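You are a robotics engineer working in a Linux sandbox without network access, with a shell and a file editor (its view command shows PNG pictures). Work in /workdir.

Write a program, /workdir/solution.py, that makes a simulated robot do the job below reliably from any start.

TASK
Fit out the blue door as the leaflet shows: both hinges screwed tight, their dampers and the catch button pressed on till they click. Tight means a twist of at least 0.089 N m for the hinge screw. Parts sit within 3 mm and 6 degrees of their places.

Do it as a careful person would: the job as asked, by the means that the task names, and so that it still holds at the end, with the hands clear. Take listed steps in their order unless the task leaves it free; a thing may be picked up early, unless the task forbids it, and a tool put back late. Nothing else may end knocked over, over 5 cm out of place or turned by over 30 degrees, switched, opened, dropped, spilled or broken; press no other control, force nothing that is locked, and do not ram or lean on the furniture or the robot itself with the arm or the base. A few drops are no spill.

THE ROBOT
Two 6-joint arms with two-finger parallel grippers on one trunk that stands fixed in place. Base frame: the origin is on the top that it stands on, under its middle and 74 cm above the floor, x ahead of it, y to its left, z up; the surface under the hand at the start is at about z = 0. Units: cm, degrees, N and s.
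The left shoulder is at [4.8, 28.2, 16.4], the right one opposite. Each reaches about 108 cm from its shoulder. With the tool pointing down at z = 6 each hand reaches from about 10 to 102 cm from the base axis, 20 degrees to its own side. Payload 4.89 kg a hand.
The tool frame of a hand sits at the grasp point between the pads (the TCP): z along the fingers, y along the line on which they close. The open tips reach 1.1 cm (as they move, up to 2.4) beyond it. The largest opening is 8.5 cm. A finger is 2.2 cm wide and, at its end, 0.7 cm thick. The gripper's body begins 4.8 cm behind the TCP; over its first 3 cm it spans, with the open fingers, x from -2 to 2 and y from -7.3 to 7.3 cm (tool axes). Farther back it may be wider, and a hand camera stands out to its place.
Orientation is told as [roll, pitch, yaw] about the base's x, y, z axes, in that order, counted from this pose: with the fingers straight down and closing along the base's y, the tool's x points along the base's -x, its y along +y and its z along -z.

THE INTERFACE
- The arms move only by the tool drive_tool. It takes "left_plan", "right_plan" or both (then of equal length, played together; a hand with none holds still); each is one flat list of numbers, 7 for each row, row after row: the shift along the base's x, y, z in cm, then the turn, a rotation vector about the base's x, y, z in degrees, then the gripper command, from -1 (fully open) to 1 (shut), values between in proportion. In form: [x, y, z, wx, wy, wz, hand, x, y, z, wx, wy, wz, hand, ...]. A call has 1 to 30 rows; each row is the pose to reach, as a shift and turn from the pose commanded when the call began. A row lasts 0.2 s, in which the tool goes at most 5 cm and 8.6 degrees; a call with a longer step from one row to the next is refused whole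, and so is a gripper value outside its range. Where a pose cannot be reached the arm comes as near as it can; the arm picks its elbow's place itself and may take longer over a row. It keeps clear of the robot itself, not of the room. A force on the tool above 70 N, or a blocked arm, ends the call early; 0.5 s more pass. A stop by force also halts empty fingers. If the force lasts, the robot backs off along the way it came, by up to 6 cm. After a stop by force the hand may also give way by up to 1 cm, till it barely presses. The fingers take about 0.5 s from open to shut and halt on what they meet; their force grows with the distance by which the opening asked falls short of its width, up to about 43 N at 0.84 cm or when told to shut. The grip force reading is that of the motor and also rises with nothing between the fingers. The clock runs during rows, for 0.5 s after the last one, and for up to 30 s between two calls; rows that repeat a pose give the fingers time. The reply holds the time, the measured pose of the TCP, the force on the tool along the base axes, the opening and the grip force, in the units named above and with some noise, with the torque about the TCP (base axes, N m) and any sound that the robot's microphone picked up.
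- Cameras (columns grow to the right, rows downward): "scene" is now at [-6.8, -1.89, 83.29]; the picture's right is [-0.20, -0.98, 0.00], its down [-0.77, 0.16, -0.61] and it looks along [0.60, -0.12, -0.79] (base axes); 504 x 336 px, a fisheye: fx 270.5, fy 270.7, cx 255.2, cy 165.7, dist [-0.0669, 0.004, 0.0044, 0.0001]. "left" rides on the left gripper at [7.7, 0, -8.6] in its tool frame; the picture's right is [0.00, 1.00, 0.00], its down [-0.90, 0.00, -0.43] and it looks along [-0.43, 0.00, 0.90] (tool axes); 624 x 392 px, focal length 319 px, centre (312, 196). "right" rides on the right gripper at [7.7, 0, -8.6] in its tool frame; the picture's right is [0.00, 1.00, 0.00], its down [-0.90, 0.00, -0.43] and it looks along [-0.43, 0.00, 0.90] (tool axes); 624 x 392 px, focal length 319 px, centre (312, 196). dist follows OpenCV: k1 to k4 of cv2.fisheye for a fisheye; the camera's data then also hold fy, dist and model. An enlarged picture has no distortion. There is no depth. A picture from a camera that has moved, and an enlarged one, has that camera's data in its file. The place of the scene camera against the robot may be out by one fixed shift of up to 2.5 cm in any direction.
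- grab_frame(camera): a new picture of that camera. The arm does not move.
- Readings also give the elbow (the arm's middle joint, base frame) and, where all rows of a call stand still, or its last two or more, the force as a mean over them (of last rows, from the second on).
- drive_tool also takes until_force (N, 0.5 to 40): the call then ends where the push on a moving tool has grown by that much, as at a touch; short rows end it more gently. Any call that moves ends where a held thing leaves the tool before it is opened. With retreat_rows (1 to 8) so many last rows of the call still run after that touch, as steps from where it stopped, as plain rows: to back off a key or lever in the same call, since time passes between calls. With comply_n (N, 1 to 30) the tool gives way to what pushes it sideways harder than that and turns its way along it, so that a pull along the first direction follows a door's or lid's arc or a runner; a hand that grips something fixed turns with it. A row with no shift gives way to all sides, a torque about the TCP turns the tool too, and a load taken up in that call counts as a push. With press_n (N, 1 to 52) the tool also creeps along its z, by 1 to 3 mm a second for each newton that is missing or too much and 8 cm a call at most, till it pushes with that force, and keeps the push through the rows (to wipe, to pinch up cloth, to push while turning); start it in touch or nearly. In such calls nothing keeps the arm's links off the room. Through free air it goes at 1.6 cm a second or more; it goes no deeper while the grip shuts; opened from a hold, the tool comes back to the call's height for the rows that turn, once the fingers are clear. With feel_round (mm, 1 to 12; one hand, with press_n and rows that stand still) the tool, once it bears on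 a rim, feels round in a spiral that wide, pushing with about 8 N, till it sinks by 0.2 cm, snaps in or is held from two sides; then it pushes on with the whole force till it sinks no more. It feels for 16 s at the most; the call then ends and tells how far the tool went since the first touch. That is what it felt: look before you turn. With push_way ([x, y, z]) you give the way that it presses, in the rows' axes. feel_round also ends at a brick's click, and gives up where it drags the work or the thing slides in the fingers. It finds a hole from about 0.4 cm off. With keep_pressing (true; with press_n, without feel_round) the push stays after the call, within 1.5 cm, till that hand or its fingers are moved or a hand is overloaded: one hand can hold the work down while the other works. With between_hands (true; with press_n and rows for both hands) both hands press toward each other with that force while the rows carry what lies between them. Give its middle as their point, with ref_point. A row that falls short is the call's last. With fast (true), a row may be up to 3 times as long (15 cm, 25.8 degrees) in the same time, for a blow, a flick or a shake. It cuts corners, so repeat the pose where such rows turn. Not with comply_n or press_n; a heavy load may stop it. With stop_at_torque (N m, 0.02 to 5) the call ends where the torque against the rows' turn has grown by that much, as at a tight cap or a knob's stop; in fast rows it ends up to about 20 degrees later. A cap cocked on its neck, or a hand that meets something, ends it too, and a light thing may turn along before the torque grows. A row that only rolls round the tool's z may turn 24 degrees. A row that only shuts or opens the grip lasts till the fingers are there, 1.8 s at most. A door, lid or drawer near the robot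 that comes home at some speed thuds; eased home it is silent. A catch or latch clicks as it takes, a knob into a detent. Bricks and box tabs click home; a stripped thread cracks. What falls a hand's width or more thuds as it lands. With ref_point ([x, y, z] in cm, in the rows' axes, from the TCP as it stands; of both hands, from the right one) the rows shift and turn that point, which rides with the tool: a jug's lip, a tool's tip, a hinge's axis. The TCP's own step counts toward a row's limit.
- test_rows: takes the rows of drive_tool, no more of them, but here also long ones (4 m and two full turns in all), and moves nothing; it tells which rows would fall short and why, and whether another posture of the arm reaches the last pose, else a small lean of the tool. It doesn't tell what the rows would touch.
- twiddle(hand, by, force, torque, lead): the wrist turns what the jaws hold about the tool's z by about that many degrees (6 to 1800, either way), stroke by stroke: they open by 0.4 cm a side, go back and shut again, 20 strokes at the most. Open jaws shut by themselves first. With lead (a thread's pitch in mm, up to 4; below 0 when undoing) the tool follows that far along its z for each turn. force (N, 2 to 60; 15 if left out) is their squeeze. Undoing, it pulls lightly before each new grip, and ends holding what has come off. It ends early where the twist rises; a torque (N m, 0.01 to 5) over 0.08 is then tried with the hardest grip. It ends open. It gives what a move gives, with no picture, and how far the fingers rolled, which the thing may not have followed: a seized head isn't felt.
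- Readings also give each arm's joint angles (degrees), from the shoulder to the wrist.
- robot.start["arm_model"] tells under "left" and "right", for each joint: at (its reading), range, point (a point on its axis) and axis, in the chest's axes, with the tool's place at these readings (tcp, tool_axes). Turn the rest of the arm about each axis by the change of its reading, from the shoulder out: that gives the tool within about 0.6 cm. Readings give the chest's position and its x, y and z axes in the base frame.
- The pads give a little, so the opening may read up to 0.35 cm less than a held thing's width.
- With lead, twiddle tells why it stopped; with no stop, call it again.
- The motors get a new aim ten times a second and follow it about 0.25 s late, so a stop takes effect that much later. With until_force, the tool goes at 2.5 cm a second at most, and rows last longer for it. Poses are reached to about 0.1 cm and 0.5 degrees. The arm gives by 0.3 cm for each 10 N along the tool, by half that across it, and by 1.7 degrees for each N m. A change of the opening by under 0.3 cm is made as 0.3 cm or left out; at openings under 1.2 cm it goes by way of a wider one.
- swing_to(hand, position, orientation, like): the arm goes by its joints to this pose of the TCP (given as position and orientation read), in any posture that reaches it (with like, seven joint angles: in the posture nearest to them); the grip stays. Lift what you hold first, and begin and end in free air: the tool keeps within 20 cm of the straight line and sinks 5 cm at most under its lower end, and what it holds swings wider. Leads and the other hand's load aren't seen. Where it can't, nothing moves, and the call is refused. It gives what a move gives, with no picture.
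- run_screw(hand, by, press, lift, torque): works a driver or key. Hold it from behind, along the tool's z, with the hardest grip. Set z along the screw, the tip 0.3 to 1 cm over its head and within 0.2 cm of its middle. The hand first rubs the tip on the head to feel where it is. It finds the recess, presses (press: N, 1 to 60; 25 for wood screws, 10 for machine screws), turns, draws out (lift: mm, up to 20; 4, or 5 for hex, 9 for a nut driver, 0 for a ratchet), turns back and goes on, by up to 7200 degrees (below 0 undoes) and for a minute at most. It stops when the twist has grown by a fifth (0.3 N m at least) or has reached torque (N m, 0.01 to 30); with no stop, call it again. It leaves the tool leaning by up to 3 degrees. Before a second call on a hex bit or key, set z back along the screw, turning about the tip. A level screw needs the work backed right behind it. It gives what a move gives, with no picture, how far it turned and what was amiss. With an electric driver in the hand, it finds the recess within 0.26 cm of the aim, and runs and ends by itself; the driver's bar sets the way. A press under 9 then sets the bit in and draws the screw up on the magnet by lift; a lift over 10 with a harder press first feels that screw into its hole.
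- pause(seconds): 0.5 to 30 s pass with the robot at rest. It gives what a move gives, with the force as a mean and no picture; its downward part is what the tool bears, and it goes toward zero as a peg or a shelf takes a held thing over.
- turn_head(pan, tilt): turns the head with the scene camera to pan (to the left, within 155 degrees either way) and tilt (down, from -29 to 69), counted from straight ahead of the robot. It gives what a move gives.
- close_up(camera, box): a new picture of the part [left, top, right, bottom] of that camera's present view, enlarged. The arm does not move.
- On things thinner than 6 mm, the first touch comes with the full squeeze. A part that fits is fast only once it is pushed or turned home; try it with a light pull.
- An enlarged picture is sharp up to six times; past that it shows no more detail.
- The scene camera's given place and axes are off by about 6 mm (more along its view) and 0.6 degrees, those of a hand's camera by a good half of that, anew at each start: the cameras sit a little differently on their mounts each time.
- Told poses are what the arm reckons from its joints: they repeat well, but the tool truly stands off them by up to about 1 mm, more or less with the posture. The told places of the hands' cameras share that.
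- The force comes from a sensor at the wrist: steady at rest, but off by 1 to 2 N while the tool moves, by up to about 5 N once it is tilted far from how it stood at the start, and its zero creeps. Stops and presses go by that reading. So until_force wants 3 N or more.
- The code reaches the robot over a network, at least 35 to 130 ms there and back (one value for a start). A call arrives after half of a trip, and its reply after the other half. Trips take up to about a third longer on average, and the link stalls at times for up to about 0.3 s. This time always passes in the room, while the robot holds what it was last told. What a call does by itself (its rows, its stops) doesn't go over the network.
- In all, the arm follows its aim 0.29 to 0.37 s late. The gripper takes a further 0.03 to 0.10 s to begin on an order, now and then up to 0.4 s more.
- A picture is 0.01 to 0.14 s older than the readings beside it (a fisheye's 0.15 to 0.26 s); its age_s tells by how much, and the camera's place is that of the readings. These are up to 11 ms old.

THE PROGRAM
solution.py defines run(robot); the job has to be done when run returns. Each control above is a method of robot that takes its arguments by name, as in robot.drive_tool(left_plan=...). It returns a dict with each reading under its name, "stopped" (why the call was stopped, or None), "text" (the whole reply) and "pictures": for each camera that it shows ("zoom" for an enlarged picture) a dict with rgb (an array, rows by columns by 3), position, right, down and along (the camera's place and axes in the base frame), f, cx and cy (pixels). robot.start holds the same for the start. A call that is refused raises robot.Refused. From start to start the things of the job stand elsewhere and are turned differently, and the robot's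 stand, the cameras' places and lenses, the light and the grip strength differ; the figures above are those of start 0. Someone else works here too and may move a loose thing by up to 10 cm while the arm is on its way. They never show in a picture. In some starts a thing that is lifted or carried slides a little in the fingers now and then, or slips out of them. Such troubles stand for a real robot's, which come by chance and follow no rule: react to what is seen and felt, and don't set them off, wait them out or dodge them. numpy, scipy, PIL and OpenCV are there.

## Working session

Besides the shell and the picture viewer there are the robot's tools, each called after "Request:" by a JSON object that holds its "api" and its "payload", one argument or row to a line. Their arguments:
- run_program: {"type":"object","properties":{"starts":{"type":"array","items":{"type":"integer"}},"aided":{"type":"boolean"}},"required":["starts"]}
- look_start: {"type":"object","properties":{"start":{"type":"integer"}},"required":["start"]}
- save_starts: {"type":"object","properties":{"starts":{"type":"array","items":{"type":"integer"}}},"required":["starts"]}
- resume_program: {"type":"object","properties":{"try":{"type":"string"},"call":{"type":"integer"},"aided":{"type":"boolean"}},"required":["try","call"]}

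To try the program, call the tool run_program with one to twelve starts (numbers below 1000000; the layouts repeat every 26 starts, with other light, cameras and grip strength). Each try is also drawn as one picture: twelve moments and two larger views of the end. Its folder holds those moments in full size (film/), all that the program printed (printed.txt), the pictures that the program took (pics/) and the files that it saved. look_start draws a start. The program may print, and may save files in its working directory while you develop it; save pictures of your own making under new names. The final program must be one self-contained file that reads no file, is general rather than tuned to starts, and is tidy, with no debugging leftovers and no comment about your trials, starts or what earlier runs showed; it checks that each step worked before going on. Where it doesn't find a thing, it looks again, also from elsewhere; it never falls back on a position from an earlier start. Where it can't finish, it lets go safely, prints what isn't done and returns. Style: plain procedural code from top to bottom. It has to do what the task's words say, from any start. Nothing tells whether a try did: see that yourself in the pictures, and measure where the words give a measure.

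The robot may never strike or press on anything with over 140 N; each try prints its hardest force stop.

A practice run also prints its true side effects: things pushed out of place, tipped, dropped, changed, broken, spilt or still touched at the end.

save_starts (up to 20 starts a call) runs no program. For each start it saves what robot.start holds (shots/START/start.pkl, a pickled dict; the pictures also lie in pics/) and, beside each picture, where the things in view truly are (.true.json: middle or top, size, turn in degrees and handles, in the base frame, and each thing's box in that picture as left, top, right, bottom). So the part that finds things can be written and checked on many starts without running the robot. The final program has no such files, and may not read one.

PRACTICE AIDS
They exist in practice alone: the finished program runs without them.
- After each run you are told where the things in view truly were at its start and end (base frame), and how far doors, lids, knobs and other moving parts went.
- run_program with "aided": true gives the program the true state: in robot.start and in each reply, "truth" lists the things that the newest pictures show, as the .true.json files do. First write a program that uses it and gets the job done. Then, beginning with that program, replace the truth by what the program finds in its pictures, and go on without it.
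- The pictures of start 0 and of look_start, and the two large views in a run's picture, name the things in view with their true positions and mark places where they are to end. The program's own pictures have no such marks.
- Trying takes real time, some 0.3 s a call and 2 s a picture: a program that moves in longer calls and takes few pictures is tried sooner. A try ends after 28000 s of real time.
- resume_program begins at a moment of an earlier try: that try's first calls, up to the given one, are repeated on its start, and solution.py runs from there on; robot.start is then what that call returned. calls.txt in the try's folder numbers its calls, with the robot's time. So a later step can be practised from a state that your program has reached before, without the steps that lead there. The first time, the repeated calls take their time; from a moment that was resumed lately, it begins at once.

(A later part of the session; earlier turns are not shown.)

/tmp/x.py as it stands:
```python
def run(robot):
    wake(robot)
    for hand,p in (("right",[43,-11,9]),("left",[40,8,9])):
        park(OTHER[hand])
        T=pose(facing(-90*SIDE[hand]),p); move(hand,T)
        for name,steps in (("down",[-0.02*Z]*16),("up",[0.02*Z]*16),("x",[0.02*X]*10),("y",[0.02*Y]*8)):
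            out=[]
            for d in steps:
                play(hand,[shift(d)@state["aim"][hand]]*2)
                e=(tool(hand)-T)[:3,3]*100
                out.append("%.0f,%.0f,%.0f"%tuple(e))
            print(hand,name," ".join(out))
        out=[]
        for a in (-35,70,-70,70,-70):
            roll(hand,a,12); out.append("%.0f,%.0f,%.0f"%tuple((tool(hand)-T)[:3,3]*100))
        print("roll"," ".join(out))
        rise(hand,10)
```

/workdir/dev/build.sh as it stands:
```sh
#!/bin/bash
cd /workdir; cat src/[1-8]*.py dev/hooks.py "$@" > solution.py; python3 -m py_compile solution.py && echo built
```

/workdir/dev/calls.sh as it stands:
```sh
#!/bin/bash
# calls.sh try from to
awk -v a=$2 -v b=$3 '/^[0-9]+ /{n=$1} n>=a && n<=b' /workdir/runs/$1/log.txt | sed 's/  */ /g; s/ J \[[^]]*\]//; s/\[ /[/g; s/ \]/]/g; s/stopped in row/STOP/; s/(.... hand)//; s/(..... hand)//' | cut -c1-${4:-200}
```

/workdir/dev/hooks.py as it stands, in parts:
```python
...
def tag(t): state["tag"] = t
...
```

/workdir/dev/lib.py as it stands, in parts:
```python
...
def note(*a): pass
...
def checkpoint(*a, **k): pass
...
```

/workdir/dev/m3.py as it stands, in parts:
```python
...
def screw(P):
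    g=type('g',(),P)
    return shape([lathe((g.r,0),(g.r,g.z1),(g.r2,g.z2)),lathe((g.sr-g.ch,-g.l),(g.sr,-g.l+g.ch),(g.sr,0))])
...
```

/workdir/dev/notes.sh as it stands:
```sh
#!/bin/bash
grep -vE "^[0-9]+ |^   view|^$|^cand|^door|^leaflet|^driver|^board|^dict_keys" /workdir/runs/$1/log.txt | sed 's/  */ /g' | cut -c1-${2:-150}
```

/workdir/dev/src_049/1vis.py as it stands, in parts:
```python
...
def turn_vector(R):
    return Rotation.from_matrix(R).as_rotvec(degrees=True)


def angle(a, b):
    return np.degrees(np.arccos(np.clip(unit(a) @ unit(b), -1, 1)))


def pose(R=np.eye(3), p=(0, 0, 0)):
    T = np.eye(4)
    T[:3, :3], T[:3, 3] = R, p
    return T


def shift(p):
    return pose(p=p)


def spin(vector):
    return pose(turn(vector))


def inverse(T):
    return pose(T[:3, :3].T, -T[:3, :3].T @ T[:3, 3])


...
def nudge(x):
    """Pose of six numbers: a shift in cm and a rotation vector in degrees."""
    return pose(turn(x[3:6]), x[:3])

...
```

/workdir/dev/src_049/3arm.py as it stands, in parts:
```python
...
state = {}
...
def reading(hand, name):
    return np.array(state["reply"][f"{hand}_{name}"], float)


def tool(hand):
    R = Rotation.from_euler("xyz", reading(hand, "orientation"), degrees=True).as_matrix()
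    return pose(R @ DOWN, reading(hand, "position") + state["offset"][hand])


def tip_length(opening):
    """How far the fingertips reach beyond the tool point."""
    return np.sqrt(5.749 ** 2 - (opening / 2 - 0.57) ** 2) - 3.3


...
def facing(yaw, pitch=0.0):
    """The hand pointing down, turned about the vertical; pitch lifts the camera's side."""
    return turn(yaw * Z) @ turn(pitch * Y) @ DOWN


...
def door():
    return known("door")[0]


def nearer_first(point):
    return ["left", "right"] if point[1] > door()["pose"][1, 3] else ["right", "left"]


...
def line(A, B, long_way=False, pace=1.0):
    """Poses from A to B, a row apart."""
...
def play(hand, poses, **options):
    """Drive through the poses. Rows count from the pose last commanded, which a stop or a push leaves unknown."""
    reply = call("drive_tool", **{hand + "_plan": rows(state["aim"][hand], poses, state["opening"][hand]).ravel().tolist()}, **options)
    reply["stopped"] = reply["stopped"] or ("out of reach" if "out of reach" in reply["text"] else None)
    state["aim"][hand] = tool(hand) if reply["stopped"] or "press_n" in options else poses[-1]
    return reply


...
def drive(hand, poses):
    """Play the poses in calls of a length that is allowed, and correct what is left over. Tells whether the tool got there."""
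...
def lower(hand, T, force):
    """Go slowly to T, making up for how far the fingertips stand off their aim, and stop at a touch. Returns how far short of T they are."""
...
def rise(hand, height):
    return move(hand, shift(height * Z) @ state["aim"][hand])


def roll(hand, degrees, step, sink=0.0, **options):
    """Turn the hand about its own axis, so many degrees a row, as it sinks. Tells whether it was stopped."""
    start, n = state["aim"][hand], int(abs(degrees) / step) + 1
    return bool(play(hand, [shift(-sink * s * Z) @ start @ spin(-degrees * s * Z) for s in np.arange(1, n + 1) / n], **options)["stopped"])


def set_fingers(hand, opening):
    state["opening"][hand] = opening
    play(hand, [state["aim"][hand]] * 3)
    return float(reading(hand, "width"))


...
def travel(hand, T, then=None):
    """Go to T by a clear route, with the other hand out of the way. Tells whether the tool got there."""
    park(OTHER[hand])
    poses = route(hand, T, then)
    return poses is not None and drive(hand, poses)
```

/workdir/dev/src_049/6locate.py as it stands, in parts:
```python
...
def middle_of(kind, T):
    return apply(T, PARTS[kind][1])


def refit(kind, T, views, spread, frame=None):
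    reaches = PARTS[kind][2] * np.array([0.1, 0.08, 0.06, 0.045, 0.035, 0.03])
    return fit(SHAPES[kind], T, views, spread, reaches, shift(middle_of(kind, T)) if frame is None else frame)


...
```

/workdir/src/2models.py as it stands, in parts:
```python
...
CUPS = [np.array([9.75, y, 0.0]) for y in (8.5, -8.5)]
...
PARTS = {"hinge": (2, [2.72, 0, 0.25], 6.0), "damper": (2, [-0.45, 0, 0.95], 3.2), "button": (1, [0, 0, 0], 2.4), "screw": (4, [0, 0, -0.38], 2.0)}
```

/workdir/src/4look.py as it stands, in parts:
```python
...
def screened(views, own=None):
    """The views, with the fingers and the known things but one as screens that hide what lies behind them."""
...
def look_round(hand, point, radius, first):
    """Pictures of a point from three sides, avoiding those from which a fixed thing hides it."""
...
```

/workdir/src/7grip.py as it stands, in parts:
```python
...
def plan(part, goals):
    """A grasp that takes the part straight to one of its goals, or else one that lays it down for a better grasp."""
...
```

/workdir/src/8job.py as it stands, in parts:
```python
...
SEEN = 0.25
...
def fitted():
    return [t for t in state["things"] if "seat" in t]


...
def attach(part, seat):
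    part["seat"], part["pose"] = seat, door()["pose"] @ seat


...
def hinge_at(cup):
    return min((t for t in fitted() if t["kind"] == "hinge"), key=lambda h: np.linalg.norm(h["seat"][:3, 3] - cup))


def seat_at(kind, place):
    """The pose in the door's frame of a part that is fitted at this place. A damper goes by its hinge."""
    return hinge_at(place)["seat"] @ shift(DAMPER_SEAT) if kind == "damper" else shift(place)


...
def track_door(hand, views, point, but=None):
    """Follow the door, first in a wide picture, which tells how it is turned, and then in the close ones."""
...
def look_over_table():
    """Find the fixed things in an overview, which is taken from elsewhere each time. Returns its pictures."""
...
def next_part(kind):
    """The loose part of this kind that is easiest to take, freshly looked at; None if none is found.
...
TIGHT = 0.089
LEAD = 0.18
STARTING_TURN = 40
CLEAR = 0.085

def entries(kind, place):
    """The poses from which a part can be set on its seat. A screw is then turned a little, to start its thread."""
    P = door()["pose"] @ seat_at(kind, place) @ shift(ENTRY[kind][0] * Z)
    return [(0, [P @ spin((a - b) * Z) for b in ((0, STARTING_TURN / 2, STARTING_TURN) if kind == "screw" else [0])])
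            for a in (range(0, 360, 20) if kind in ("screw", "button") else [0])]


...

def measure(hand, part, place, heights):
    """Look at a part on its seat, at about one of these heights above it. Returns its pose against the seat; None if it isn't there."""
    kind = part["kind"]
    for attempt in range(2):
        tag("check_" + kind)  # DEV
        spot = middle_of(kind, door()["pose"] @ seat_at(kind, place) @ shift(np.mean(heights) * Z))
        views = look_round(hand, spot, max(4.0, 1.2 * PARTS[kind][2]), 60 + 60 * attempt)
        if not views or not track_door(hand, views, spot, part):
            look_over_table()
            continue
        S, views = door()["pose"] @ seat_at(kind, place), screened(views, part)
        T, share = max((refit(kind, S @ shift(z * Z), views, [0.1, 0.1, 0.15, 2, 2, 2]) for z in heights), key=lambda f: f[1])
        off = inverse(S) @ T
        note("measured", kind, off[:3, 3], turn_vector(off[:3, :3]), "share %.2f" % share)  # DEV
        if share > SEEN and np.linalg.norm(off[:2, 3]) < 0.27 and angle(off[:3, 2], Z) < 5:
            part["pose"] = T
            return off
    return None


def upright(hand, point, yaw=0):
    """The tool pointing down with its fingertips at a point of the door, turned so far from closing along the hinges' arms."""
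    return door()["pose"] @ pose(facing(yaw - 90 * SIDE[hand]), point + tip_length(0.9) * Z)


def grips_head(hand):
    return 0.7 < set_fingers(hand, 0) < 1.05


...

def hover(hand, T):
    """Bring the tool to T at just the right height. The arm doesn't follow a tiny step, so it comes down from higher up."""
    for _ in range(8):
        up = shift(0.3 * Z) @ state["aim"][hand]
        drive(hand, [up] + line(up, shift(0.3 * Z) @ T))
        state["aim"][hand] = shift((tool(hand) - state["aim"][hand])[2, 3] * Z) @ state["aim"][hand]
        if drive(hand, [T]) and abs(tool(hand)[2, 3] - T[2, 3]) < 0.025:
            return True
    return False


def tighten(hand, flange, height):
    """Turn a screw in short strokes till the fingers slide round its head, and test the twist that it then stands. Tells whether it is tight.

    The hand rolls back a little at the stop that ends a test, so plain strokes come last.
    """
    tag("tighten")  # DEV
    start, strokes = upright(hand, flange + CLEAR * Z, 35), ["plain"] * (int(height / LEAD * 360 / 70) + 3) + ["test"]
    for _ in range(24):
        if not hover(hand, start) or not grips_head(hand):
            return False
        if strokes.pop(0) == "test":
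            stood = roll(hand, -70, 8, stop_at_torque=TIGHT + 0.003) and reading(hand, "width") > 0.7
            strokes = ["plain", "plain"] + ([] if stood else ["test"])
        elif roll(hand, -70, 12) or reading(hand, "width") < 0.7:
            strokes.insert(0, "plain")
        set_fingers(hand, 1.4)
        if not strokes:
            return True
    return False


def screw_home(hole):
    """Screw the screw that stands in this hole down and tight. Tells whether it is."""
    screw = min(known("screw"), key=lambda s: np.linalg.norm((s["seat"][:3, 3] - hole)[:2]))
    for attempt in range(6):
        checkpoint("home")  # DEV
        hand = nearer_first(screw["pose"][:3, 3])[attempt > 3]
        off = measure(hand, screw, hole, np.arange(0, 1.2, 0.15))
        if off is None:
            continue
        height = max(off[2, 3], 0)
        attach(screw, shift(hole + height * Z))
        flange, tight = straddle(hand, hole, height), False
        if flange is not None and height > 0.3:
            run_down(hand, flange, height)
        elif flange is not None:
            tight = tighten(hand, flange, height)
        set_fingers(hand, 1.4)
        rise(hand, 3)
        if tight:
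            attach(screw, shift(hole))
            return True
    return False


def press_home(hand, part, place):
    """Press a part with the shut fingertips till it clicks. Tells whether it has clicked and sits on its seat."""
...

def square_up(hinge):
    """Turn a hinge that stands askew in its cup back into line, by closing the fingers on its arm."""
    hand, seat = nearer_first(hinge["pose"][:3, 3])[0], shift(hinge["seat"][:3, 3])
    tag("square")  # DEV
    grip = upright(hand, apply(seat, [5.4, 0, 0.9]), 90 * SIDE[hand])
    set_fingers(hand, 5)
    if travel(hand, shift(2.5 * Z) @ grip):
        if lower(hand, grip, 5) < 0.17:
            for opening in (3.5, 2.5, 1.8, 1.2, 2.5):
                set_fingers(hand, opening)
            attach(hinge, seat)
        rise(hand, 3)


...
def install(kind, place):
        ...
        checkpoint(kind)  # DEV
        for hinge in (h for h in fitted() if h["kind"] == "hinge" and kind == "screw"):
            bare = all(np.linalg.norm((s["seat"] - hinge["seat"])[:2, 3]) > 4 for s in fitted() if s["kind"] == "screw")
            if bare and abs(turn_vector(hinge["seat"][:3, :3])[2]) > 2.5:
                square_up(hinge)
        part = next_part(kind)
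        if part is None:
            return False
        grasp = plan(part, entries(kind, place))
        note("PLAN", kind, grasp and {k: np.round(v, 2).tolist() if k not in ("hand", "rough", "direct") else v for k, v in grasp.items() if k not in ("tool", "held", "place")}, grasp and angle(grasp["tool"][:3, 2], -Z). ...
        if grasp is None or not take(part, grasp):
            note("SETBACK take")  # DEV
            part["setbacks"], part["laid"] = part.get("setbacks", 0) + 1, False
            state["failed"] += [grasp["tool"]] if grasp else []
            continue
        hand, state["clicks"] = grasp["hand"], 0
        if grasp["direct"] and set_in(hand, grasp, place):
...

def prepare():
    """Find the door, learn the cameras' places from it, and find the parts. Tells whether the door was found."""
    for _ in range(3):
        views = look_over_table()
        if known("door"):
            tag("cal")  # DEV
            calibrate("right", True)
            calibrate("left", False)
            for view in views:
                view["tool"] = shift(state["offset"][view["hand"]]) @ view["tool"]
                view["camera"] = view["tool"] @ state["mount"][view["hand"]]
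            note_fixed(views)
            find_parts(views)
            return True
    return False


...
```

```bash
cd /workdir && cp -r src dev/src_051 && python3 - <<'EOF'
import re
p='src/8job.py'; s=open(p).read()
old=s[s.index('def hover(hand, T):'):s.index('def screw_home(hole):')]
new='''def hover(hand, T):
    """Bring the tool to T at just the right height. The arm doesn't follow a tiny step, so each further try starts from higher up."""
    if not drive(hand, line(state["aim"][hand], T)):
        return False
    for _ in range(12):
        error = tool(hand)[2, 3] - T[2, 3]
        note("level %.3f" % error)  # DEV
        if abs(error) < 0.025:
            return True
        state["aim"][hand] = shift(0.4 * error * Z) @ state["aim"][hand]
        play(hand, [shift(0.45 * Z) @ T] * 3 + [T] * 3)
    return False


def tighten(hand, flange, height):
    """Turn a screw in short strokes till the fingers slide round its head, and test the twist that it then stands. Tells whether it is tight.

    The hand rolls back a little at the stop that ends a test, so plain strokes come last.
    """
    tag("tighten")  # DEV
    start, strokes = upright(hand, flange + CLEAR * Z, 35), ["plain"] * (int(height / LEAD * 360 / 70) + 3) + ["test"]
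    for _ in range(24):
        if not hover(hand, start):
            return False
        level = tool(hand)[2, 3]
        if grips_head(hand) and tool(hand)[2, 3] < level + 0.03:
            if strokes.pop(0) == "test":
                stood = roll(hand, -70, 8, stop_at_torque=TIGHT + 0.003) and reading(hand, "width") > 0.7
                strokes = ["plain", "plain"] + ([] if stood else ["test"])
            elif roll(hand, -70, 12) or reading(hand, "width") < 0.7:
                strokes.insert(0, "plain")
        set_fingers(hand, 1.4)
        if not strokes:
            return True
    return False


'''
s=s.replace(old,new).replace('CLEAR = 0.085','CLEAR = 0.062')

old=s[s.index('def measure(hand'):s.index('def upright(')]
new='''def measure(hand, part, place, heights, yaws=(0,)):
    """Look at a part on its seat, at about one of these heights and turns. Returns its pose against the seat; None if it isn't there."""
    kind = part["kind"]
    for attempt in range(2):
        tag("check_" + kind)  # DEV
        spot = middle_of(kind, door()["pose"] @ seat_at(kind, place) @ shift(np.mean(heights) * Z))
        views = look_round(hand, spot, max(4.0, 1.2 * PARTS[kind][2]), 60 + 60 * attempt)
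        if not views or not track_door(hand, views, spot, part):
            look_over_table()
            continue
        S, views = door()["pose"] @ seat_at(kind, place), screened(views, part)
        T, share = max((refit(kind, S @ nudge([0, 0, z, 0, 0, a]), views, [0.1, 0.1, 0.15, 2, 2, 2], S) for z in heights for a in yaws), key=lambda f: f[1])
        off = inverse(S) @ T
        note("measured", kind, off[:3, 3], turn_vector(off[:3, :3]), "share %.2f" % share)  # DEV
        if share > SEEN and np.linalg.norm(off[:2, 3]) < 0.27 and angle(off[:3, 2], Z) < 5:
            part["pose"] = T
            return off
    return None


'''
print(old==new)
open(p,'w').write(s)
EOF
cat src/6locate.py; grep -n "def fit\b\|def fit(" -A22 src/1vis.py; grep -n "def align" -A48 src/1vis.py
```

```text
False

# ---------------------------------------------------------------- finding a part from close by

def attitudes(kind):
    """The ways in which a part may lie."""
    if kind in ("screw", "button"):
        return [np.eye(3), turn(180 * Y)] + [turn(yaw * Z) @ turn(tilt * Y) for tilt in (25, 55, 79, 100, 130, 155) for yaw in range(0, 360, 18)]
    leans = [np.eye(3)] + [turn(22 * turn(way * Z) @ X) for way in range(0, 360, 60)] + [turn(roll * X) for roll in (90, 180, 270)]
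    return [turn(yaw * Z) @ lean for lean in leans for yaw in range(0, 360, 15)]


def edge_maps(view):
    """A quarter-size map of the edges that face each of eight ways."""
    gx, gy = slopes(view, 2)
    maps = []
    for way in np.arange(8) * np.pi / 8:
        across, along = (np.linalg.norm(gx * np.cos(a) + gy * np.sin(a), axis=2) for a in (way, way + np.pi / 2))
        strength = np.maximum(across - 0.6 * along, 0)
        maps.append(np.pad(cv2.GaussianBlur(cv2.dilate(np.float32(strength ** 2 / (strength ** 2 + 0.05 ** 2)), np.ones((3, 3))), (0, 0), 1.2), 40))
    return np.array(maps)


def rough_poses(kind, views, centre):
    """For each attitude, the place near centre where the outline best meets the edges in all views; the best first."""
    _, middle, radius = PARTS[kind]
    reach, step = 0.9 + radius / 10, radius / 20
    grid = centre + np.mgrid[-reach:reach:step, -reach:reach:step, -1.2:1.6:step].reshape(3, -1).T
    moves = [np.clip(np.round((project(v, grid) - project(v, centre)) / 4).astype(int), -40, 40) + 40 for v in views]
    maps, found = [edge_maps(v) for v in views], []
    for R in attitudes(kind):
        score = np.zeros(len(grid))
        for view, moved, edges in zip(views, moves, maps):
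            T = inverse(view["camera"]) @ pose(R, centre - R @ middle)
            points, normals, _ = contour({**SHAPES[kind], "loops": []}, T, view, radius / 16)
            ways = np.round(np.arctan2(normals[:, 1], normals[:, 0]) * 8 / np.pi).astype(int) % 8
            cells = np.round(pixels(view, apply(T, points)) / 4).astype(int)
            if len(points):
                score += np.mean([edges[w, v:v + 81, u:u + 81] for w, (u, v) in zip(ways, cells)], 0)[moved[:, 1], moved[:, 0]]
        found.append((score.max(), pose(R, grid[score.argmax()] - R @ middle)))
    return [T for _, T in sorted(found, key=lambda f: -f[0])]


def middle_of(kind, T):
    return apply(T, PARTS[kind][1])


def refit(kind, T, views, spread, frame=None):
    reaches = PARTS[kind][2] * np.array([0.1, 0.08, 0.06, 0.045, 0.035, 0.03])
    return fit(SHAPES[kind], T, views, spread, reaches, shift(middle_of(kind, T)) if frame is None else frame)


def lowest(kind, T):
    return min(apply(T, s["points"])[:, 2].min() for s in SHAPES[kind]["solids"])


def locate(kind, views, centre):
    """The pose of a part near centre, and the share of its outline that the pictures show."""
    fits = [refit(kind, T, views, [0.5] * 3 + [20] * 3) for T in rough_poses(kind, views, centre)[:6]]
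    T, share = max(fits, key=lambda f: f[1])
    if kind == "screw" and abs(angle(T[:3, 2], Z) - LYING) < 13:
        T = pose(turn((LYING - angle(T[:3, 2], Z)) * unit(np.cross(Z, T[:3, 2]))) @ T[:3, :3], T[:3, 3])
        drop = min((level + 0.43 - T[2, 3] for level in (0, BOARD_TOP, DOOR_TOP)), key=abs)
        if abs(drop) < 0.25:
            return refit(kind, shift(drop * Z) @ T, views, flat(0.2, 10))
    return max(fits, key=lambda f: f[1])
248:def fit(model, T, views, spread, reaches, frame=None):
249-    """The pose near T that lays a model on the edges in the views, and the share that then lies on an edge.
250-
251-    spread is how far it may shift along and turn about the axes of frame.
252-    """
253-    free, frame = np.flatnonzero(spread), shift(T[:3, 3]) if frame is None else frame
254-
255-    def moved(x):
256-        return frame @ nudge(np.eye(6)[:, free] @ x) @ inverse(frame) @ T
257-
258-    x, share = align([(model, v, lambda x, view: inverse(view["camera"]) @ moved(x)) for v in views], np.array(spread)[free], reaches, 0.7 * reaches[-1])
259-    return moved(x), share
260-
261-
262-def flat(doubt, degrees=None):
263-    """The spread of a thing that can only slide and turn where it lies."""
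264-    return [doubt, doubt, 0, 0, 0, 4 * doubt if degrees is None else degrees]
208:def align(sights, spread, reaches, step=0.12, x=None):
209-    """Find the numbers x that lay models on the edges in the pictures.
210-
211-    A sight is a model, a view and a function of x and the view that gives the model's pose in
212-    the camera's frame. spread is the doubt about each number, and reaches tell how far (cm)
213-    edges are sought, pass by pass. Returns x and the share of the outlines that lies on an edge.
214-    """
215-    spread = np.asarray(spread, float)
216-    x = np.zeros(len(spread)) if x is None else x.copy()
217-    share = 0.0
218-    for reach in reaches:
219-        slope, offsets, weights = [], [], []
220-        for model, view, place in sights:
221-            T = place(x, view)
222-            points, normals, darks = contour(model, T, view, max(step, reach / 2))
223-            if not len(points):
224-                continue
225-            seen = apply(T, points)
226-            uv = pixels(view, seen)
227-            scale = np.median(seen[:, 2]) / view["f"]
228-            offset, weight = find_edges(view, uv, normals, darks, max(reach / scale, 2.5))
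229-            moved = [pixels(view, apply(place(x + d, view), points)) - uv for d in np.eye(len(x)) * 1e-3]
230-            slope.append(np.einsum("kij,ij->ik", np.array(moved), normals) * scale / 1e-3)
231-            offsets.append(offset * scale)
232-            weights.append(weight)
233-        if not slope:
234-            return x, 0.0
235-        J, offsets, weights = np.vstack(slope), np.vstack(offsets), np.vstack(weights)
236-        dx = np.zeros(len(x))
237-        for width in reach * np.array([0.6, 0.5, 0.4, 0.33, 0.27, 0.22]):
238-            near = weights * np.exp(-0.5 * ((offsets - (J @ dx)[:, None]) / width) ** 2)
239-            w = near / (near.sum(1, keepdims=True) + 0.15)
240-            trust = 0.1 / width ** 2
241-            H = trust * J.T @ (J * w.sum(1)[:, None]) + np.diag(spread ** -2)
242-            dx = np.linalg.solve(H, trust * J.T @ (w * offsets).sum(1) - x / spread ** 2)
243-        x += dx
244-        share = near.max(1).mean()
245-    return x, share
246-
247-
248-def fit(model, T, views, spread, reaches, frame=None):
249-    """The pose near T that lays a model on the edges in the views, and the share that then lies on an edge.
250-
251-    spread is how far it may shift along and turn about the axes of frame.
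252-    """
253-    free, frame = np.flatnonzero(spread), shift(T[:3, 3]) if frame is None else frame
254-
255-    def moved(x):
256-        return frame @ nudge(np.eye(6)[:, free] @ x) @ inverse(frame) @ T
```

```bash
cd /workdir && python3 - <<'EOF'
p='src/8job.py'; s=open(p).read()
s=s.replace('''def measure(hand, part, place, heights):
    """Look at a part on its seat, at about one of these heights above it. Returns its pose against the seat; None if it isn't there."""''',
'''def measure(hand, part, place, heights, yaws=(0,)):
    """Look at a part on its seat, near one of these heights and turns. Returns its pose against the seat; None if it isn't there."""''')
s=s.replace('''max((refit(kind, S @ shift(z * Z), views, [0.1, 0.1, 0.15, 2, 2, 2]) for z in heights), key=lambda f: f[1])''',
'''max((refit(kind, S @ nudge([0, 0, z, 0, 0, a]), views, [0.1, 0.1, 0.15, 2, 2, 2]) for z in heights for a in yaws), key=lambda f: f[1])''')
old=s[s.index('def square_up(hinge):'):s.index('def prepare():')]
new='''def square_up(hand, hinge, cup):
    """Check that a hinge sits in its cup, and turn it into line by its arm if it is askew. Tells whether it sits square."""
    for _ in range(4):
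        off = measure(hand, hinge, cup, [0], range(-48, 49, 8))
        if off is None or off[2, 3] > 0.25:
            return False
        yaw = turn_vector(off[:3, :3])[2]
        if abs(yaw) < 1.6:
            return True
        tag("square")  # DEV
        arc = [door()["pose"] @ shift(cup) @ spin(a * Z) @ pose(facing(0), [4.2, 0, 0.8 + tip_length(1.4)]) for a in np.linspace(yaw, 0, 12)]
        set_fingers(hand, 2.4)
        if travel(hand, shift(2.5 * Z) @ arc[0], arc[-1]) and lower(hand, arc[0], 5) < 0.17 and set_fingers(hand, 0) > 1.1:
            drive(hand, arc)
        set_fingers(hand, 2.4)
        rise(hand, 3)
    return False


def hinge_is_ready(hole):
    """See to it that the hinge is square with a screw's hole: it is free to turn in its cup till it has a screw."""
    cup, hinge = min(CUPS, key=lambda c: np.linalg.norm(c - hole)), hinge_at(hole)
    if any(t["kind"] == "screw" and np.linalg.norm(t["seat"][:3, 3] - cup) < 4 for t in fitted()):
        return True
    del hinge["seat"]
    if square_up(nearer_first(hinge["pose"][:3, 3])[0], hinge, cup):
        attach(hinge, shift(cup))
        return True
    return install("hinge", cup)


def settle(hand, part, place):
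    """Check a hinge that was set in, or press a damper or the button home. Tells whether the part is as it should be."""
    if part["kind"] == "screw":
        return True
    checkpoint("fast", hand=hand, part=part, place=place)  # DEV
    return square_up(hand, part, place) if part["kind"] == "hinge" else press_home(hand, part, place)


def install(kind, place):
    """Fetch a part of this kind and fit it at a place, which is given in the door's frame. Tells whether that worked."""
    for _ in range(12):
        checkpoint(kind)  # DEV
        part = (kind != "screw" or hinge_is_ready(place)) and next_part(kind)
        if not part:
            return False
'''+old[old.index('        grasp = plan(part, entries(kind, place))'):]
s=s.replace(old,new)
open(p,'w').write(s)
EOF
dev/build.sh; ls runs/051_start142/*.pkl | grep ck | xargs -n1 basename | tr '\n' ' '; dev/notes.sh 051_start142 130 | grep -n "measured hinge" ; grep -h "measured hinge" runs/051_*/log.txt | sed 's/  */ /g' | cut -c1-110
```

```text
built
ck0181_hinge.pkl ck0212_fast.pkl ck0224_hinge.pkl ck0262_fast.pkl ck0272_screw.pkl ck0316_screw.pkl ck0348_screw.pkl ck0370_screw.pkl ck0439_screw.pkl ck0542_screw.pkl ck0614_screw.pkl ck0746_screw.pkl ck0861_screw.pkl ck0990_screw.pkl ck1009_screw.pkl ck1081_screw.pkl ck1146_screw.pkl ck1220_screw.pkl ck1300_end.pkl v065_check_hinge.pkl v066_check_hinge.pkl v067_check_hinge.pkl v068_check_hinge.pkl v079_check_hinge.pkl v080_check_hinge.pkl v081_check_hinge.pkl v082_check_hinge.pkl 25:measured hinge [ 0.021 -0.006 0.015] [-0.219 0.195 0.147] share 0.68
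42:measured hinge [ 0.07 -0.024 0.038] [-0.203 -0.281 -0.079] share 0.67
measured hinge [ 0.007 -0.005 0.006] [-0.291 -0.125 -0.159] share 0.68
measured hinge [-0.008 0.014 0.06 ] [-0.246 -0.048 0.162] share 0.69
measured hinge [ 0.043 -0.018 0.042] [-0.166 0.035 -0.163] share 0.66
measured hinge [-0.048 -0.029 0.033] [-0.149 -0.267 0.277] share 0.65
measured hinge [ 0.002 0.056 -0.01 ] [-0.04 0.247 0.275] share 0.57
measured hinge [-0.036 -0.025 0.031] [-0.319 -0.245 -0.294] share 0.67
measured hinge [ 0.021 -0.006 0.015] [-0.219 0.195 0.147] share 0.68
measured hinge [ 0.07 -0.024 0.038] [-0.203 -0.281 -0.079] share 0.67
measured hinge [0.019 0.028 0.072] [-0.356 -0.227 -0.537] share 0.68
measured hinge [ 0.034 -0.016 0.072] [-0.3 -0.114 -0.181] share 0.68
measured hinge [-0.035 0.041 0.095] [-0.301 0.09 -0.121] share 0.68
measured hinge [ 0.008 -0.01 0.072] [-0.337 -0.088 -0.251] share 0.64
measured hinge [-0.002 0.014 0.11 ] [-0.278 0.032 0.512] share 0.65
measured hinge [0.062 0.023 0.082] [-0.326 -0.206 0.217] share 0.67
measured hinge [ 0.011 -0.03 -0.004] [-0.081 0.038 0.327] share 0.69
measured hinge [-0.022 0.052 0.011] [-0.034 -0.211 -0.782] share 0.70
measured hinge [0.027 0.049 0.025] [-0.3 -0.234 0.152] share 0.69
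measured hinge [0.022 0.015 0.003] [-0.195 -0.15 -0.105] share 0.71
measured hinge [ 0.07 -0.02 0.042] [-0.31 -0.073 0.185] share 0.71
measured hinge [-0.039 0.013 0.052] [-0.384 -0.441 -0.188] share 0.68
measured hinge [0.081 0.032 0.026] [-0.027 0.224 0.04 ] share 0.64
measured hinge [0.045 0.034 0.006] [0.034 0.064 0.038] share 0.62
measured hinge [0.037 0.024 0.067] [-0.233 0.312 -0.2 ] share 0.60
measured hinge [ 0.025 -0.018 0.044] [-0.263 -0.497 -0.336] share 0.59
```

```bash
cd /workdir && echo "LIMIT = 6" > /tmp/x.py && python3 dev/resume.py runs/051_start142/ck0370_screw.pkl /tmp/x.py
```

```text
built
```

Request:
{"api": "resume_program", "payload": {
  "try": "051_start142",
  "call": 370
}}

```text
start 142: the program ran to its end; ended at 1649 s after 655 calls; force stops 0; side effects: none; picture: runs/053_start142/film.png
truly, at the start (base frame, cm): top-box door middle [31.0, 0.0, 0.9], turned -90.0 degrees; concealed hinge middle [27.6, 37.3, 1.9], turned 44.0 degrees; concealed hinge middle [34.2, 23.8, 1.9], turned 118.0 degrees; hinge screw middle [50.9, -28.0, 0.3], turned -39.0 degrees; soft-close damper middle [44.8, 31.4, 1.4], turned -7.0 degrees; soft-close damper middle [23.1, 17.7, 1.0], turned -87.0 degrees; hinge leaflet middle [58.0, 39.8, 13.3], turned -92.0 degrees; screw parts board middle [30.0, -32.9, 1.0], turned -98.0 degrees; hinge parts board middle [30.7, 30.7, 1.1], turned -88.0 degrees; stubby screwdriver middle [23.8, -33.6, 2.6], turned -98.0 degrees
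truly, at the end (base frame, cm): top-box door middle [31.0, -0.4, 0.9], turned -90.0 degrees; concealed hinge middle [43.4, -9.1, 2.1], turned -91.0 degrees; concealed hinge middle [43.6, 7.9, 2.1], turned -91.0 degrees; hinge screw middle [40.1, -11.6, 1.6], turned -140.0 degrees; hinge screw middle [40.2, -6.4, 1.6], turned 163.0 degrees; soft-close damper middle [44.8, 31.4, 1.4], turned -7.0 degrees; soft-close damper middle [23.1, 17.7, 1.0], turned -87.0 degrees; catch button middle [29.9, -26.2, 1.9], turned 119.0 degrees; hinge leaflet middle [58.0, 39.8, 13.3], turned -92.0 degrees; stubby screwdriver middle [23.8, -33.6, 2.6], turned -98.0 degrees; screw parts board middle [30.0, -32.9, 1.0], turned -98.0 degrees; hinge parts board middle [30.7, 30.7, 1.1], turned -88.0 degrees
screw done 629.7
screw done 827.2
tightening done 1070.6
tightening done 1278.0
tightening done 1468.1
tightening done 1645.2
Not done: []
```

```bash
cd /workdir && dev/notes.sh 053_start142 130 | grep -v "^level" | head -70; python3 dev/tz.py 053_start142; grep "^level" runs/053_start142/log.txt | awk '{printf "%s ", $2}'
```

```text
CHECKPOINT 370 screw real 428 cpu 1
wide [0.002 0.235] yaw 0.33 share 0.72
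track door [ 0.005 -0.217 -0.003] [0.03] share 0.45
measured hinge [0.033 0.04 0.052] [ 0.028 0.388 -14.311] share 0.59
wide [-0.343 0.245] yaw 0.30 share 0.81
track door [ 0.42 -0.275 0.033] [0.03] share 0.39
measured hinge [-0.075 0.061 0.019] [-0.222 -0.553 -0.261] share 0.63
located screw [26.701 -6.152 2.157] from [26.646 -6.11 2.128] tilt 79.0 share 0.35
track door [0. 0. 0.] [0.03, 0.0] share 0.00
PLAN screw {'cost': -0.03, 'contact': [-0.85, 0.0, 2.18], 'width': 0.88, 'opening': 1.88, 'up': [0.0, 0.0, 1.0], 'rough': False, '
hover [-0.051 -0.092 0. ] 2.0 share 0.68
wide [-0.061 -0.001] yaw 0.48 share 0.84
track door [-0.006 -0.028 -0.025] [0.03, -0.41] share 0.40
load screw [ 0.003 -0.005 -0.001] [ 3.201 1.724 -0.398] share 0.60 plain 0.59
entry [0. 0. 0.] [-0.012 0.02 0.021]
pull 7.7
CHECKPOINT 428 screw real 529 cpu 14
located screw [ 37.983 -16.929 0.357] from [ 38.037 -16.931 0.357] tilt 79.0 share 0.31
located screw [ 37.988 -16.924 0.357] from [ 37.983 -16.929 0.357] tilt 79.0 share 0.46
PLAN screw {'cost': 0.11, 'contact': [-0.85, -0.0, 2.18], 'width': 0.88, 'opening': 1.88, 'up': [0.0, 0.0, 1.0], 'rough': False, '
hover [0.002 0.006 0. ] 0.2 share 0.02
SETBACK take
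CHECKPOINT 450 screw real 561 cpu 23
located screw [ 38.29 -15.96 1.784] from [ 37.988 -16.924 0.357] tilt 73.0 share 0.10
located screw [ 33.048 -18.451 0.155] from [ 33.4 -18.4 1.2] tilt 62.0 share 0.32
located screw [ 32.974 -18.487 0.357] from [ 33.048 -18.451 0.155] tilt 79.0 share 0.34
located screw [ 32.94 -18.457 0.357] from [ 32.974 -18.487 0.357] tilt 79.0 share 0.36
PLAN screw {'cost': 0.03, 'contact': [-0.85, -0.0, 2.18], 'width': 0.88, 'opening': 1.88, 'up': [0.0, 0.0, 1.0], 'rough': False, '
hover [0.114 0.004 0. ] 0.2 share 0.47
wide [-0.03 -0.035] yaw 0.23 share 0.74
track door [-0.016 0.002 0.005] [-0.56, 0.56] share 0.40
load screw [ 0.006 0.016 -0. ] [-3.519 -0.406 0.581] share 0.63 plain 0.61
SETBACK set_in
CHECKPOINT 546 screw real 700 cpu 49
located screw [26.622 -6.126 2.157] from [26.678 -6.174 2.121] tilt 79.0 share 0.47
track door [0. 0. 0.] [-0.56, 0.56] share 0.00
PLAN screw {'cost': -0.03, 'contact': [-0.85, 0.0, 2.18], 'width': 0.88, 'opening': 1.88, 'up': [0.0, 0.0, 1.0], 'rough': False, '
hover [-0.015 -0.06 0. ] 0.3 share 0.69
wide [ 0.034 -0.089] yaw 0.19 share 0.86
track door [-0.006 0.017 0.053] [-0.56, 0.57] share 0.41
load screw [ 0.037 0.003 -0.001] [2.313 2.028 0.959] share 0.65 plain 0.64
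entry [0. 0. 0.] [-0.034 -0.034 -0.055]
pull 5.7
CHECKPOINT 577 home real 767 cpu 56
wide [-0.052 0.011] yaw 0.28 share 0.72
track door [ 0.096 -0.02 -0.035] [0.1, 0.57] share 0.41
measured screw [0.015 0.022 0.996] [0.127 0.141 0.074] share 0.58
flange -0.042
CHECKPOINT 628 home real 942 cpu 57
wide [-0.144 0.012] yaw 0.24 share 0.79
track door [ 0.123 -0.017 -0.052] [-0.02, 0.57] share 0.43
measured screw [0.013 0.013 0.145] [-0.606 0.13 -0.042] share 0.60
flange -0.032
CHECKPOINT 709 home real 1115 cpu 58
wide [-0.113 -0.118] yaw 0.07 share 0.78
track door [ 0.136 -0.019 -0.063] [-0.55, 0.57] share 0.47
measured screw [-0.012 0.059 0.974] [ 0.023 0.445 -0.003] share 0.61
flange -0.032
CHECKPOINT 754 home real 1250 cpu 60
wide [-0.157 0.066] yaw 0.10 share 0.80
track door [ 0.184 -0.092 -0.047] [-0.72, 0.57] share 0.45
measured screw [-0.012 0.048 0.195] [-0.422 -0.416 -0.133] share 0.53
flange -0.052
CHECKPOINT 824 home real 1440 cpu 61
wide [-0.201 -0.045] yaw 0.04 share 0.81
track door [ 0.1 -0.025 0.005] [-0.72, -1.88] share 0.30
measured screw [0.013 0.073 0.974] [-0.734 0.556 0.024] share 0.39
flange -0.085
CHECKPOINT 871 home real 1593 cpu 62
wide [-0.195 -0.116] yaw -0.30 share 0.77
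start142 l....O...(11)../67 l.........(5)../56 r......(1)../40 r...(52)../34
0.04 {'off': 1, 'ok': 11} ride>.035: 0 end [-0.03 -0.02  0.03]
0.05 {'ok': 5} ride>.035: 1 end [-0.02 -0.01  0.03]
0.06 {'ok': 7} ride>.035: 0 end [-0.03  0.    0.01]
0.07 {'ok': 5} ride>.035: 0 end [-0.04 -0.03 -0.02]
0.08 {'ok': 9} ride>.035: 0 end [-0.06 -0.03 -0.02]
-0.012 -0.052 0.038 -0.032 0.018 0.008 -0.042 0.028 0.028 0.028 0.008 -0.052 0.058 0.048 -0.052 -0.072 0.048 -0.032 -0.022 -0.042 0.078 -0.042 0.088 -0.022 -0.062 0.028 0.008 -0.022 -0.072 0.008 -0.022 0.018 -0.052 -0.012 0.018 -0.022 0.028 0.028 -0.012 -0.042 0.038 0.018 -0.032 0.068 -0.002 -0.022 -0.022 -0.002 -0.002 -0.002 -0.012 -0.052 0.018 -0.022 0.008 -0.032 0.018 -0.022 -0.002 -0.002 -0.002 -0.022 -0.052 0.058 -0.062 0.058 -0.022 -0.032 -0.022 0.018 -0.062 0.028 0.018 -0.012 0.018 
```

```bash
cd /workdir && cat > dev/wide.py <<'EOF'
import sys,re,glob,numpy as np
rows=[]
for r in sys.argv[1:]:
    w=None
    for l in open('/workdir/runs/%s/log.txt'%r):
        m=re.match(r'wide \[(.*?)\] yaw (\S+) share (\S+)',l)
        if m: w=(np.array(m[1].split(),float),float(m[2]),float(m[3]))
        m=re.match(r'track door \[(.*?)\] \[(.*?)\] share (\S+)',l)
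        if m and w is not None:
            t=np.array(m[1].split(),float); rows.append((r,np.linalg.norm(w[0]),np.linalg.norm(t[:2]),np.linalg.norm(w[0]+t[:2]),w[2],float(m[3]))); w=None
a=np.array([r[1:] for r in rows]); print(len(a))
print('wide, close, net, share wide, share close'); print(np.percentile(a,[0,5,50,90,99,100],axis=0).round(2))
for r in sorted(rows,key=lambda r:-r[2])[:8]: print(r[0],np.round(r[1:],2))
print('low close'); 
for r in sorted(rows,key=lambda r:r[5])[:8]: print(r[0],np.round(r[1:],2))
EOF
python3 dev/wide.py $(cd runs; ls -d 051_*); dev/calls.sh 053_start142 478 546 170 | grep -v "view" | cut -c1-170 | head -50
```

```text
357
wide, close, net, share wide, share close
[[0.   0.   0.   0.58 0.24]
 [0.02 0.01 0.01 0.72 0.28]
 [0.06 0.04 0.04 0.84 0.45]
 [0.28 0.27 0.09 0.92 0.73]
 [0.45 0.45 0.15 0.94 0.88]
 [0.49 0.48 0.2  0.98 0.96]]
051_start145 [0.49 0.48 0.01 0.83 0.35]
051_start142 [0.48 0.48 0.03 0.76 0.49]
051_start147 [0.48 0.48 0.05 0.85 0.44]
051_start154 [0.46 0.47 0.01 0.84 0.3 ]
051_start144 [0.43 0.44 0.06 0.85 0.35]
051_start134 [0.43 0.42 0.07 0.84 0.57]
051_start143 [0.45 0.41 0.08 0.84 0.36]
051_start152 [0.36 0.41 0.06 0.88 0.46]
low close
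051_start142 [0.03 0.02 0.01 0.78 0.24]
051_start144 [0.32 0.25 0.09 0.58 0.24]
051_start142 [0.02 0.01 0.01 0.77 0.25]
051_start142 [0.03 0.01 0.03 0.79 0.25]
051_start144 [0.19 0.25 0.12 0.8  0.25]
051_start142 [0.03 0.02 0.02 0.78 0.26]
051_start142 [0.01 0.   0.02 0.77 0.26]
051_start142 [0.06 0.02 0.06 0.78 0.26]
478 over l t 688.5 n 6 p [31.94 23.28 35.18] o [-0.2, 11.2, 59.7] F [0.5, -0.6, -0.1] Tq [0.11, 0.09, -0.04] w 2.2 g 0.1 | 
481 over l t 691.5 n 11 p [36.08 52.04 36.99] o [-0.3, -0.3, -0.2] F [0.2, -1.2, -1.0] Tq [0.19, 0.05, 0.0] w 2.2 g 0.1 | 
483 over r t 694.5 n 11 p [31.8 -41.32 36.02] o [0.1, 11.2, 59.9] F [1.0, 0.2, -0.4] Tq [-0.05, 0.14, -0.01] w 1.84 g 0.1 | 
486 over r t 696.5 n 6 p [46.88 -41.25 36.03] o [0.1, 11.1, 59.9] F [0.4, 0.6, -0.5] Tq [-0.1, 0.07, 0.0] w 1.84 g 0.2 | 
489 over r t 698.6 n 6 p [61.84 -41.29 36.03] o [0.1, 11.1, 59.9] F [0.5, 0.9, -0.3] Tq [-0.16, 0.07, 0.0] w 1.84 g 0.2 | 
492 over r t 701.5 n 10 p [61.8 -13.25 36.02] o [0.1, 11.1, 59.9] F [0.5, 0.5, -0.9] Tq [-0.1, 0.07, 0.0] w 1.84 g 0.1 | 
495 over r t 703.5 n 6 p [46.82 -13.28 36.03] o [0.1, 11.1, 59.9] F [0.9, 0.7, -0.4] Tq [-0.09, 0.12, 0.0] w 1.84 g 0.2 | 
498 over r t 705.6 n 6 p [31.83 -13.26 36.04] o [0.1, 11.1, 59.9] F [0.9, 1.0, -0.2] Tq [-0.14, 0.15, 0.0] w 1.84 g 0.1 | 
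door 0.87113804
leaflet 0.8009647
driver 0.7663852
board 0.8143489
dict_keys(['hinge board', 'screw board']) [np.float64(0.1910786660719966), np.float64(0.70945120545884)]
board 0.77500534
dict_keys(['hinge board']) [np.float64(0.7060823900333266)]
cand screw [33.4 -18.4] 0.3359672
501 see_screw r t 711.9 n 10 p [34.11 -8.65 7.83] o [0.2, 34.1, 60.0] F [0.2, 0.7, -0.7] Tq [-0.17, 0.07, 0.01] w 1.84 g 0.1 | 
504 see_screw r t 714.3 n 8 p [30.4 -15.09 12.13] o [0.2, -11.8, 59.9] F [0.5, 1.0, 0.9] Tq [-0.13, 0.08, 0.0] w 1.84 g 0.2 | 
507 see_screw r t 716.4 n 6 p [43.8 -18.1 9.17] o [0.1, 10.9, 59.8] F [0.2, 0.4, -0.3] Tq [-0.08, 0.07, 0.01] w 1.84 g 0.0 | 
located screw [33.048 -18.451 0.155] from [33.4 -18.4 1.2] tilt 62.0 share 0.32
510 see_screw r t 719.0 n 7 p [28.29 -9.34 8.17] o [0.1, 11.3, 59.8] F [1.0, 0.8, -0.3] Tq [-0.1, 0.15, -0.01] w 1.84 g 0.1 | 
513 see_screw r t 721.1 n 6 p [37.62 -19.53 11.1] o [0.1, -11.7, 60.0] F [0.1, 0.6, 0.6] Tq [-0.09, 0.02, 0.0] w 1.84 g 0.0 | 
516 see_screw r t 723.5 n 8 p [41.28 -13.09 6.8] o [-0.1, 33.9, 59.8] F [0.2, 0.5, -1.1] Tq [-0.16, 0.07, 0.02] w 1.84 g 0.0 | 
located screw [32.974 -18.487 0.357] from [33.048 -18.451 0.155] tilt 79.0 share 0.34
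519 see_screw r t 733.5 n 5 p [33.68 -8.75 6.99] o [-0.1, 33.9, 59.8] F [1.1, 0.6, -1.0] Tq [-0.15, 0.18, -0.06] w 1.84 g 0.1 | 
522 see_screw r t 736.0 n 8 p [29.95 -15.2 11.28] o [0.2, -11.8, 59.8] F [1.1, 1.3, 0.8] Tq [-0.17, 0.16, 0.04] w 1.84 g 0.0 | 
525 see_screw r t 738.0 n 6 p [43.42 -18.17 8.31] o [0.2, 11.1, 59.8] F [0.8, 0.9, -0.4] Tq [-0.15, 0.12, 0.0] w 1.84 g 0.1 | 
located screw [32.94 -18.457 0.357] from [32.974 -18.487 0.357] tilt 79.0 share 0.36
PLAN screw {'cost': 0.03, 'contact': [-0.85, -0.0, 2.18], 'width': 0.88, 'opening': 1.88, 'up': [0.0, 0.0, 1.0], 'rough': False, 'gap': 0.28, 'hand': 'right', 'direct': T
527 take_screw r t 747.3 n 3 p [43.41 -18.16 8.32] o [0.2, 11.0, 59.8] F [0.9, 0.9, -0.3] Tq [-0.15, 0.14, -0.01] w 1.84 g 0.1 | 
529 take_screw r t 750.7 n 13 p [34.36 -18.04 5.11] o [0.1, 44.5, 15.3] F [1.3, 2.7, -1.9] Tq [-0.31, 0.34, 0.21] w 1.84 g 0.0 | 
hover [0.114 0.004 0.] 0.2 share 0.47
531 take_screw r t 752.1 n 3 p [34.48 -17.97 4.35] o [0.1, 44.5, 15.3] F [0.8, 2.3, -1.8] Tq [-0.29, 0.28, 0.21] w 1.84 g 0.0 | 
532 take_screw r t 756.2 n 17 {'until_force': 5} p [34.44 -18.14 2.68] o [0.1, 44.5, 15.3] F [1.2, 2.7, -1.5] Tq [-0.31, 0.3, 0.22] w 1.84 g 0.1 | 
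533 take_screw r t 757.7 n 3 p [34.44 -18.14 2.68] o [0.1, 44.5, 15.3] F [0.8, 2.7, -1.4] Tq [-0.31, 0.27, 0.24] w 0.87 g 40.1 | 
534 take_screw r t 759.2 n 4 p [34.47 -18.14 5.14] o [0.0, 44.9, 15.2] F [0.7, 2.5, -1.9] Tq [-0.29, 0.29, 0.19] w 0.87 g 41.1 | 
536 set_screw r t 762.2 n 11 p [37.42 -13.94 7.05] o [24.4, 3.6, 53.4] F [0.8, 1.6, -0.9] Tq [-0.15, 0.15, 0.1] w 0.87 g 41.5 | 
537 set_screw r t 765.1 n 11 p [40.37 -9.77 8.12] o [0.2, -34.9, 90.2] F [0.4, 1.5, 0.9] Tq [-0.17, 0.04, 0.05] w 0.87 g 40.5 | 
wide [-0.03 -0.035] yaw 0.23 share 0.74
track door [-0.016 0.002 0.005] [-0.56, 0.56] share 0.40
load screw [0.006 0.016 -0.] [-3.519 -0.406 0.581] share 0.63 plain 0.61
SETBACK set_in
542 lay_screw r t 769.5 n 13 p [32.88 -8.51 6.96] o [38.9, 10.0, 2.8] F [1.0, 2.6, 0.4] Tq [-0.23, 0.08, 0.16] w 0.87 g 40.9 | 
543 lay_screw r t 772.5 n 12 p [27.23 -7.55 6.18] o [-4.5, 44.6, -72.5] F [0.7, 2.8, 0.5] Tq [-0.23, 0.04, 0.19] w 0.87 g 40.7 | 
544 lay_screw r t 776.5 n 24 {'until_force': 4} p [27.27 -7.48 4.44] o [-4.4, 44.6, -72.4] F [0.7, 2.8, 1.1] Tq [-0.25, 0.02, 0.19] w 0.87 g 41.2 | STOP 17 : the force on
545 lay_screw r t 778.0 n 3 p [27.26 -7.48 4.43] o [-4.4, 44.6, -72.4] F [0.4, 2.9, 1.0] Tq [-0.29, -0.01, 0.18] w 1.56 g 0.0 | 
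546 lay_screw r t 779.6 n 4 p [27.2 -7.49 7.5] o [-4.4, 44.6, -72.4] F [0.5, 3.0, 0.2] Tq [-0.22, 0.04, 0.17] w 1.56 g 0.0 | 
CHECKPOINT 546 screw real 700 cpu 49
```

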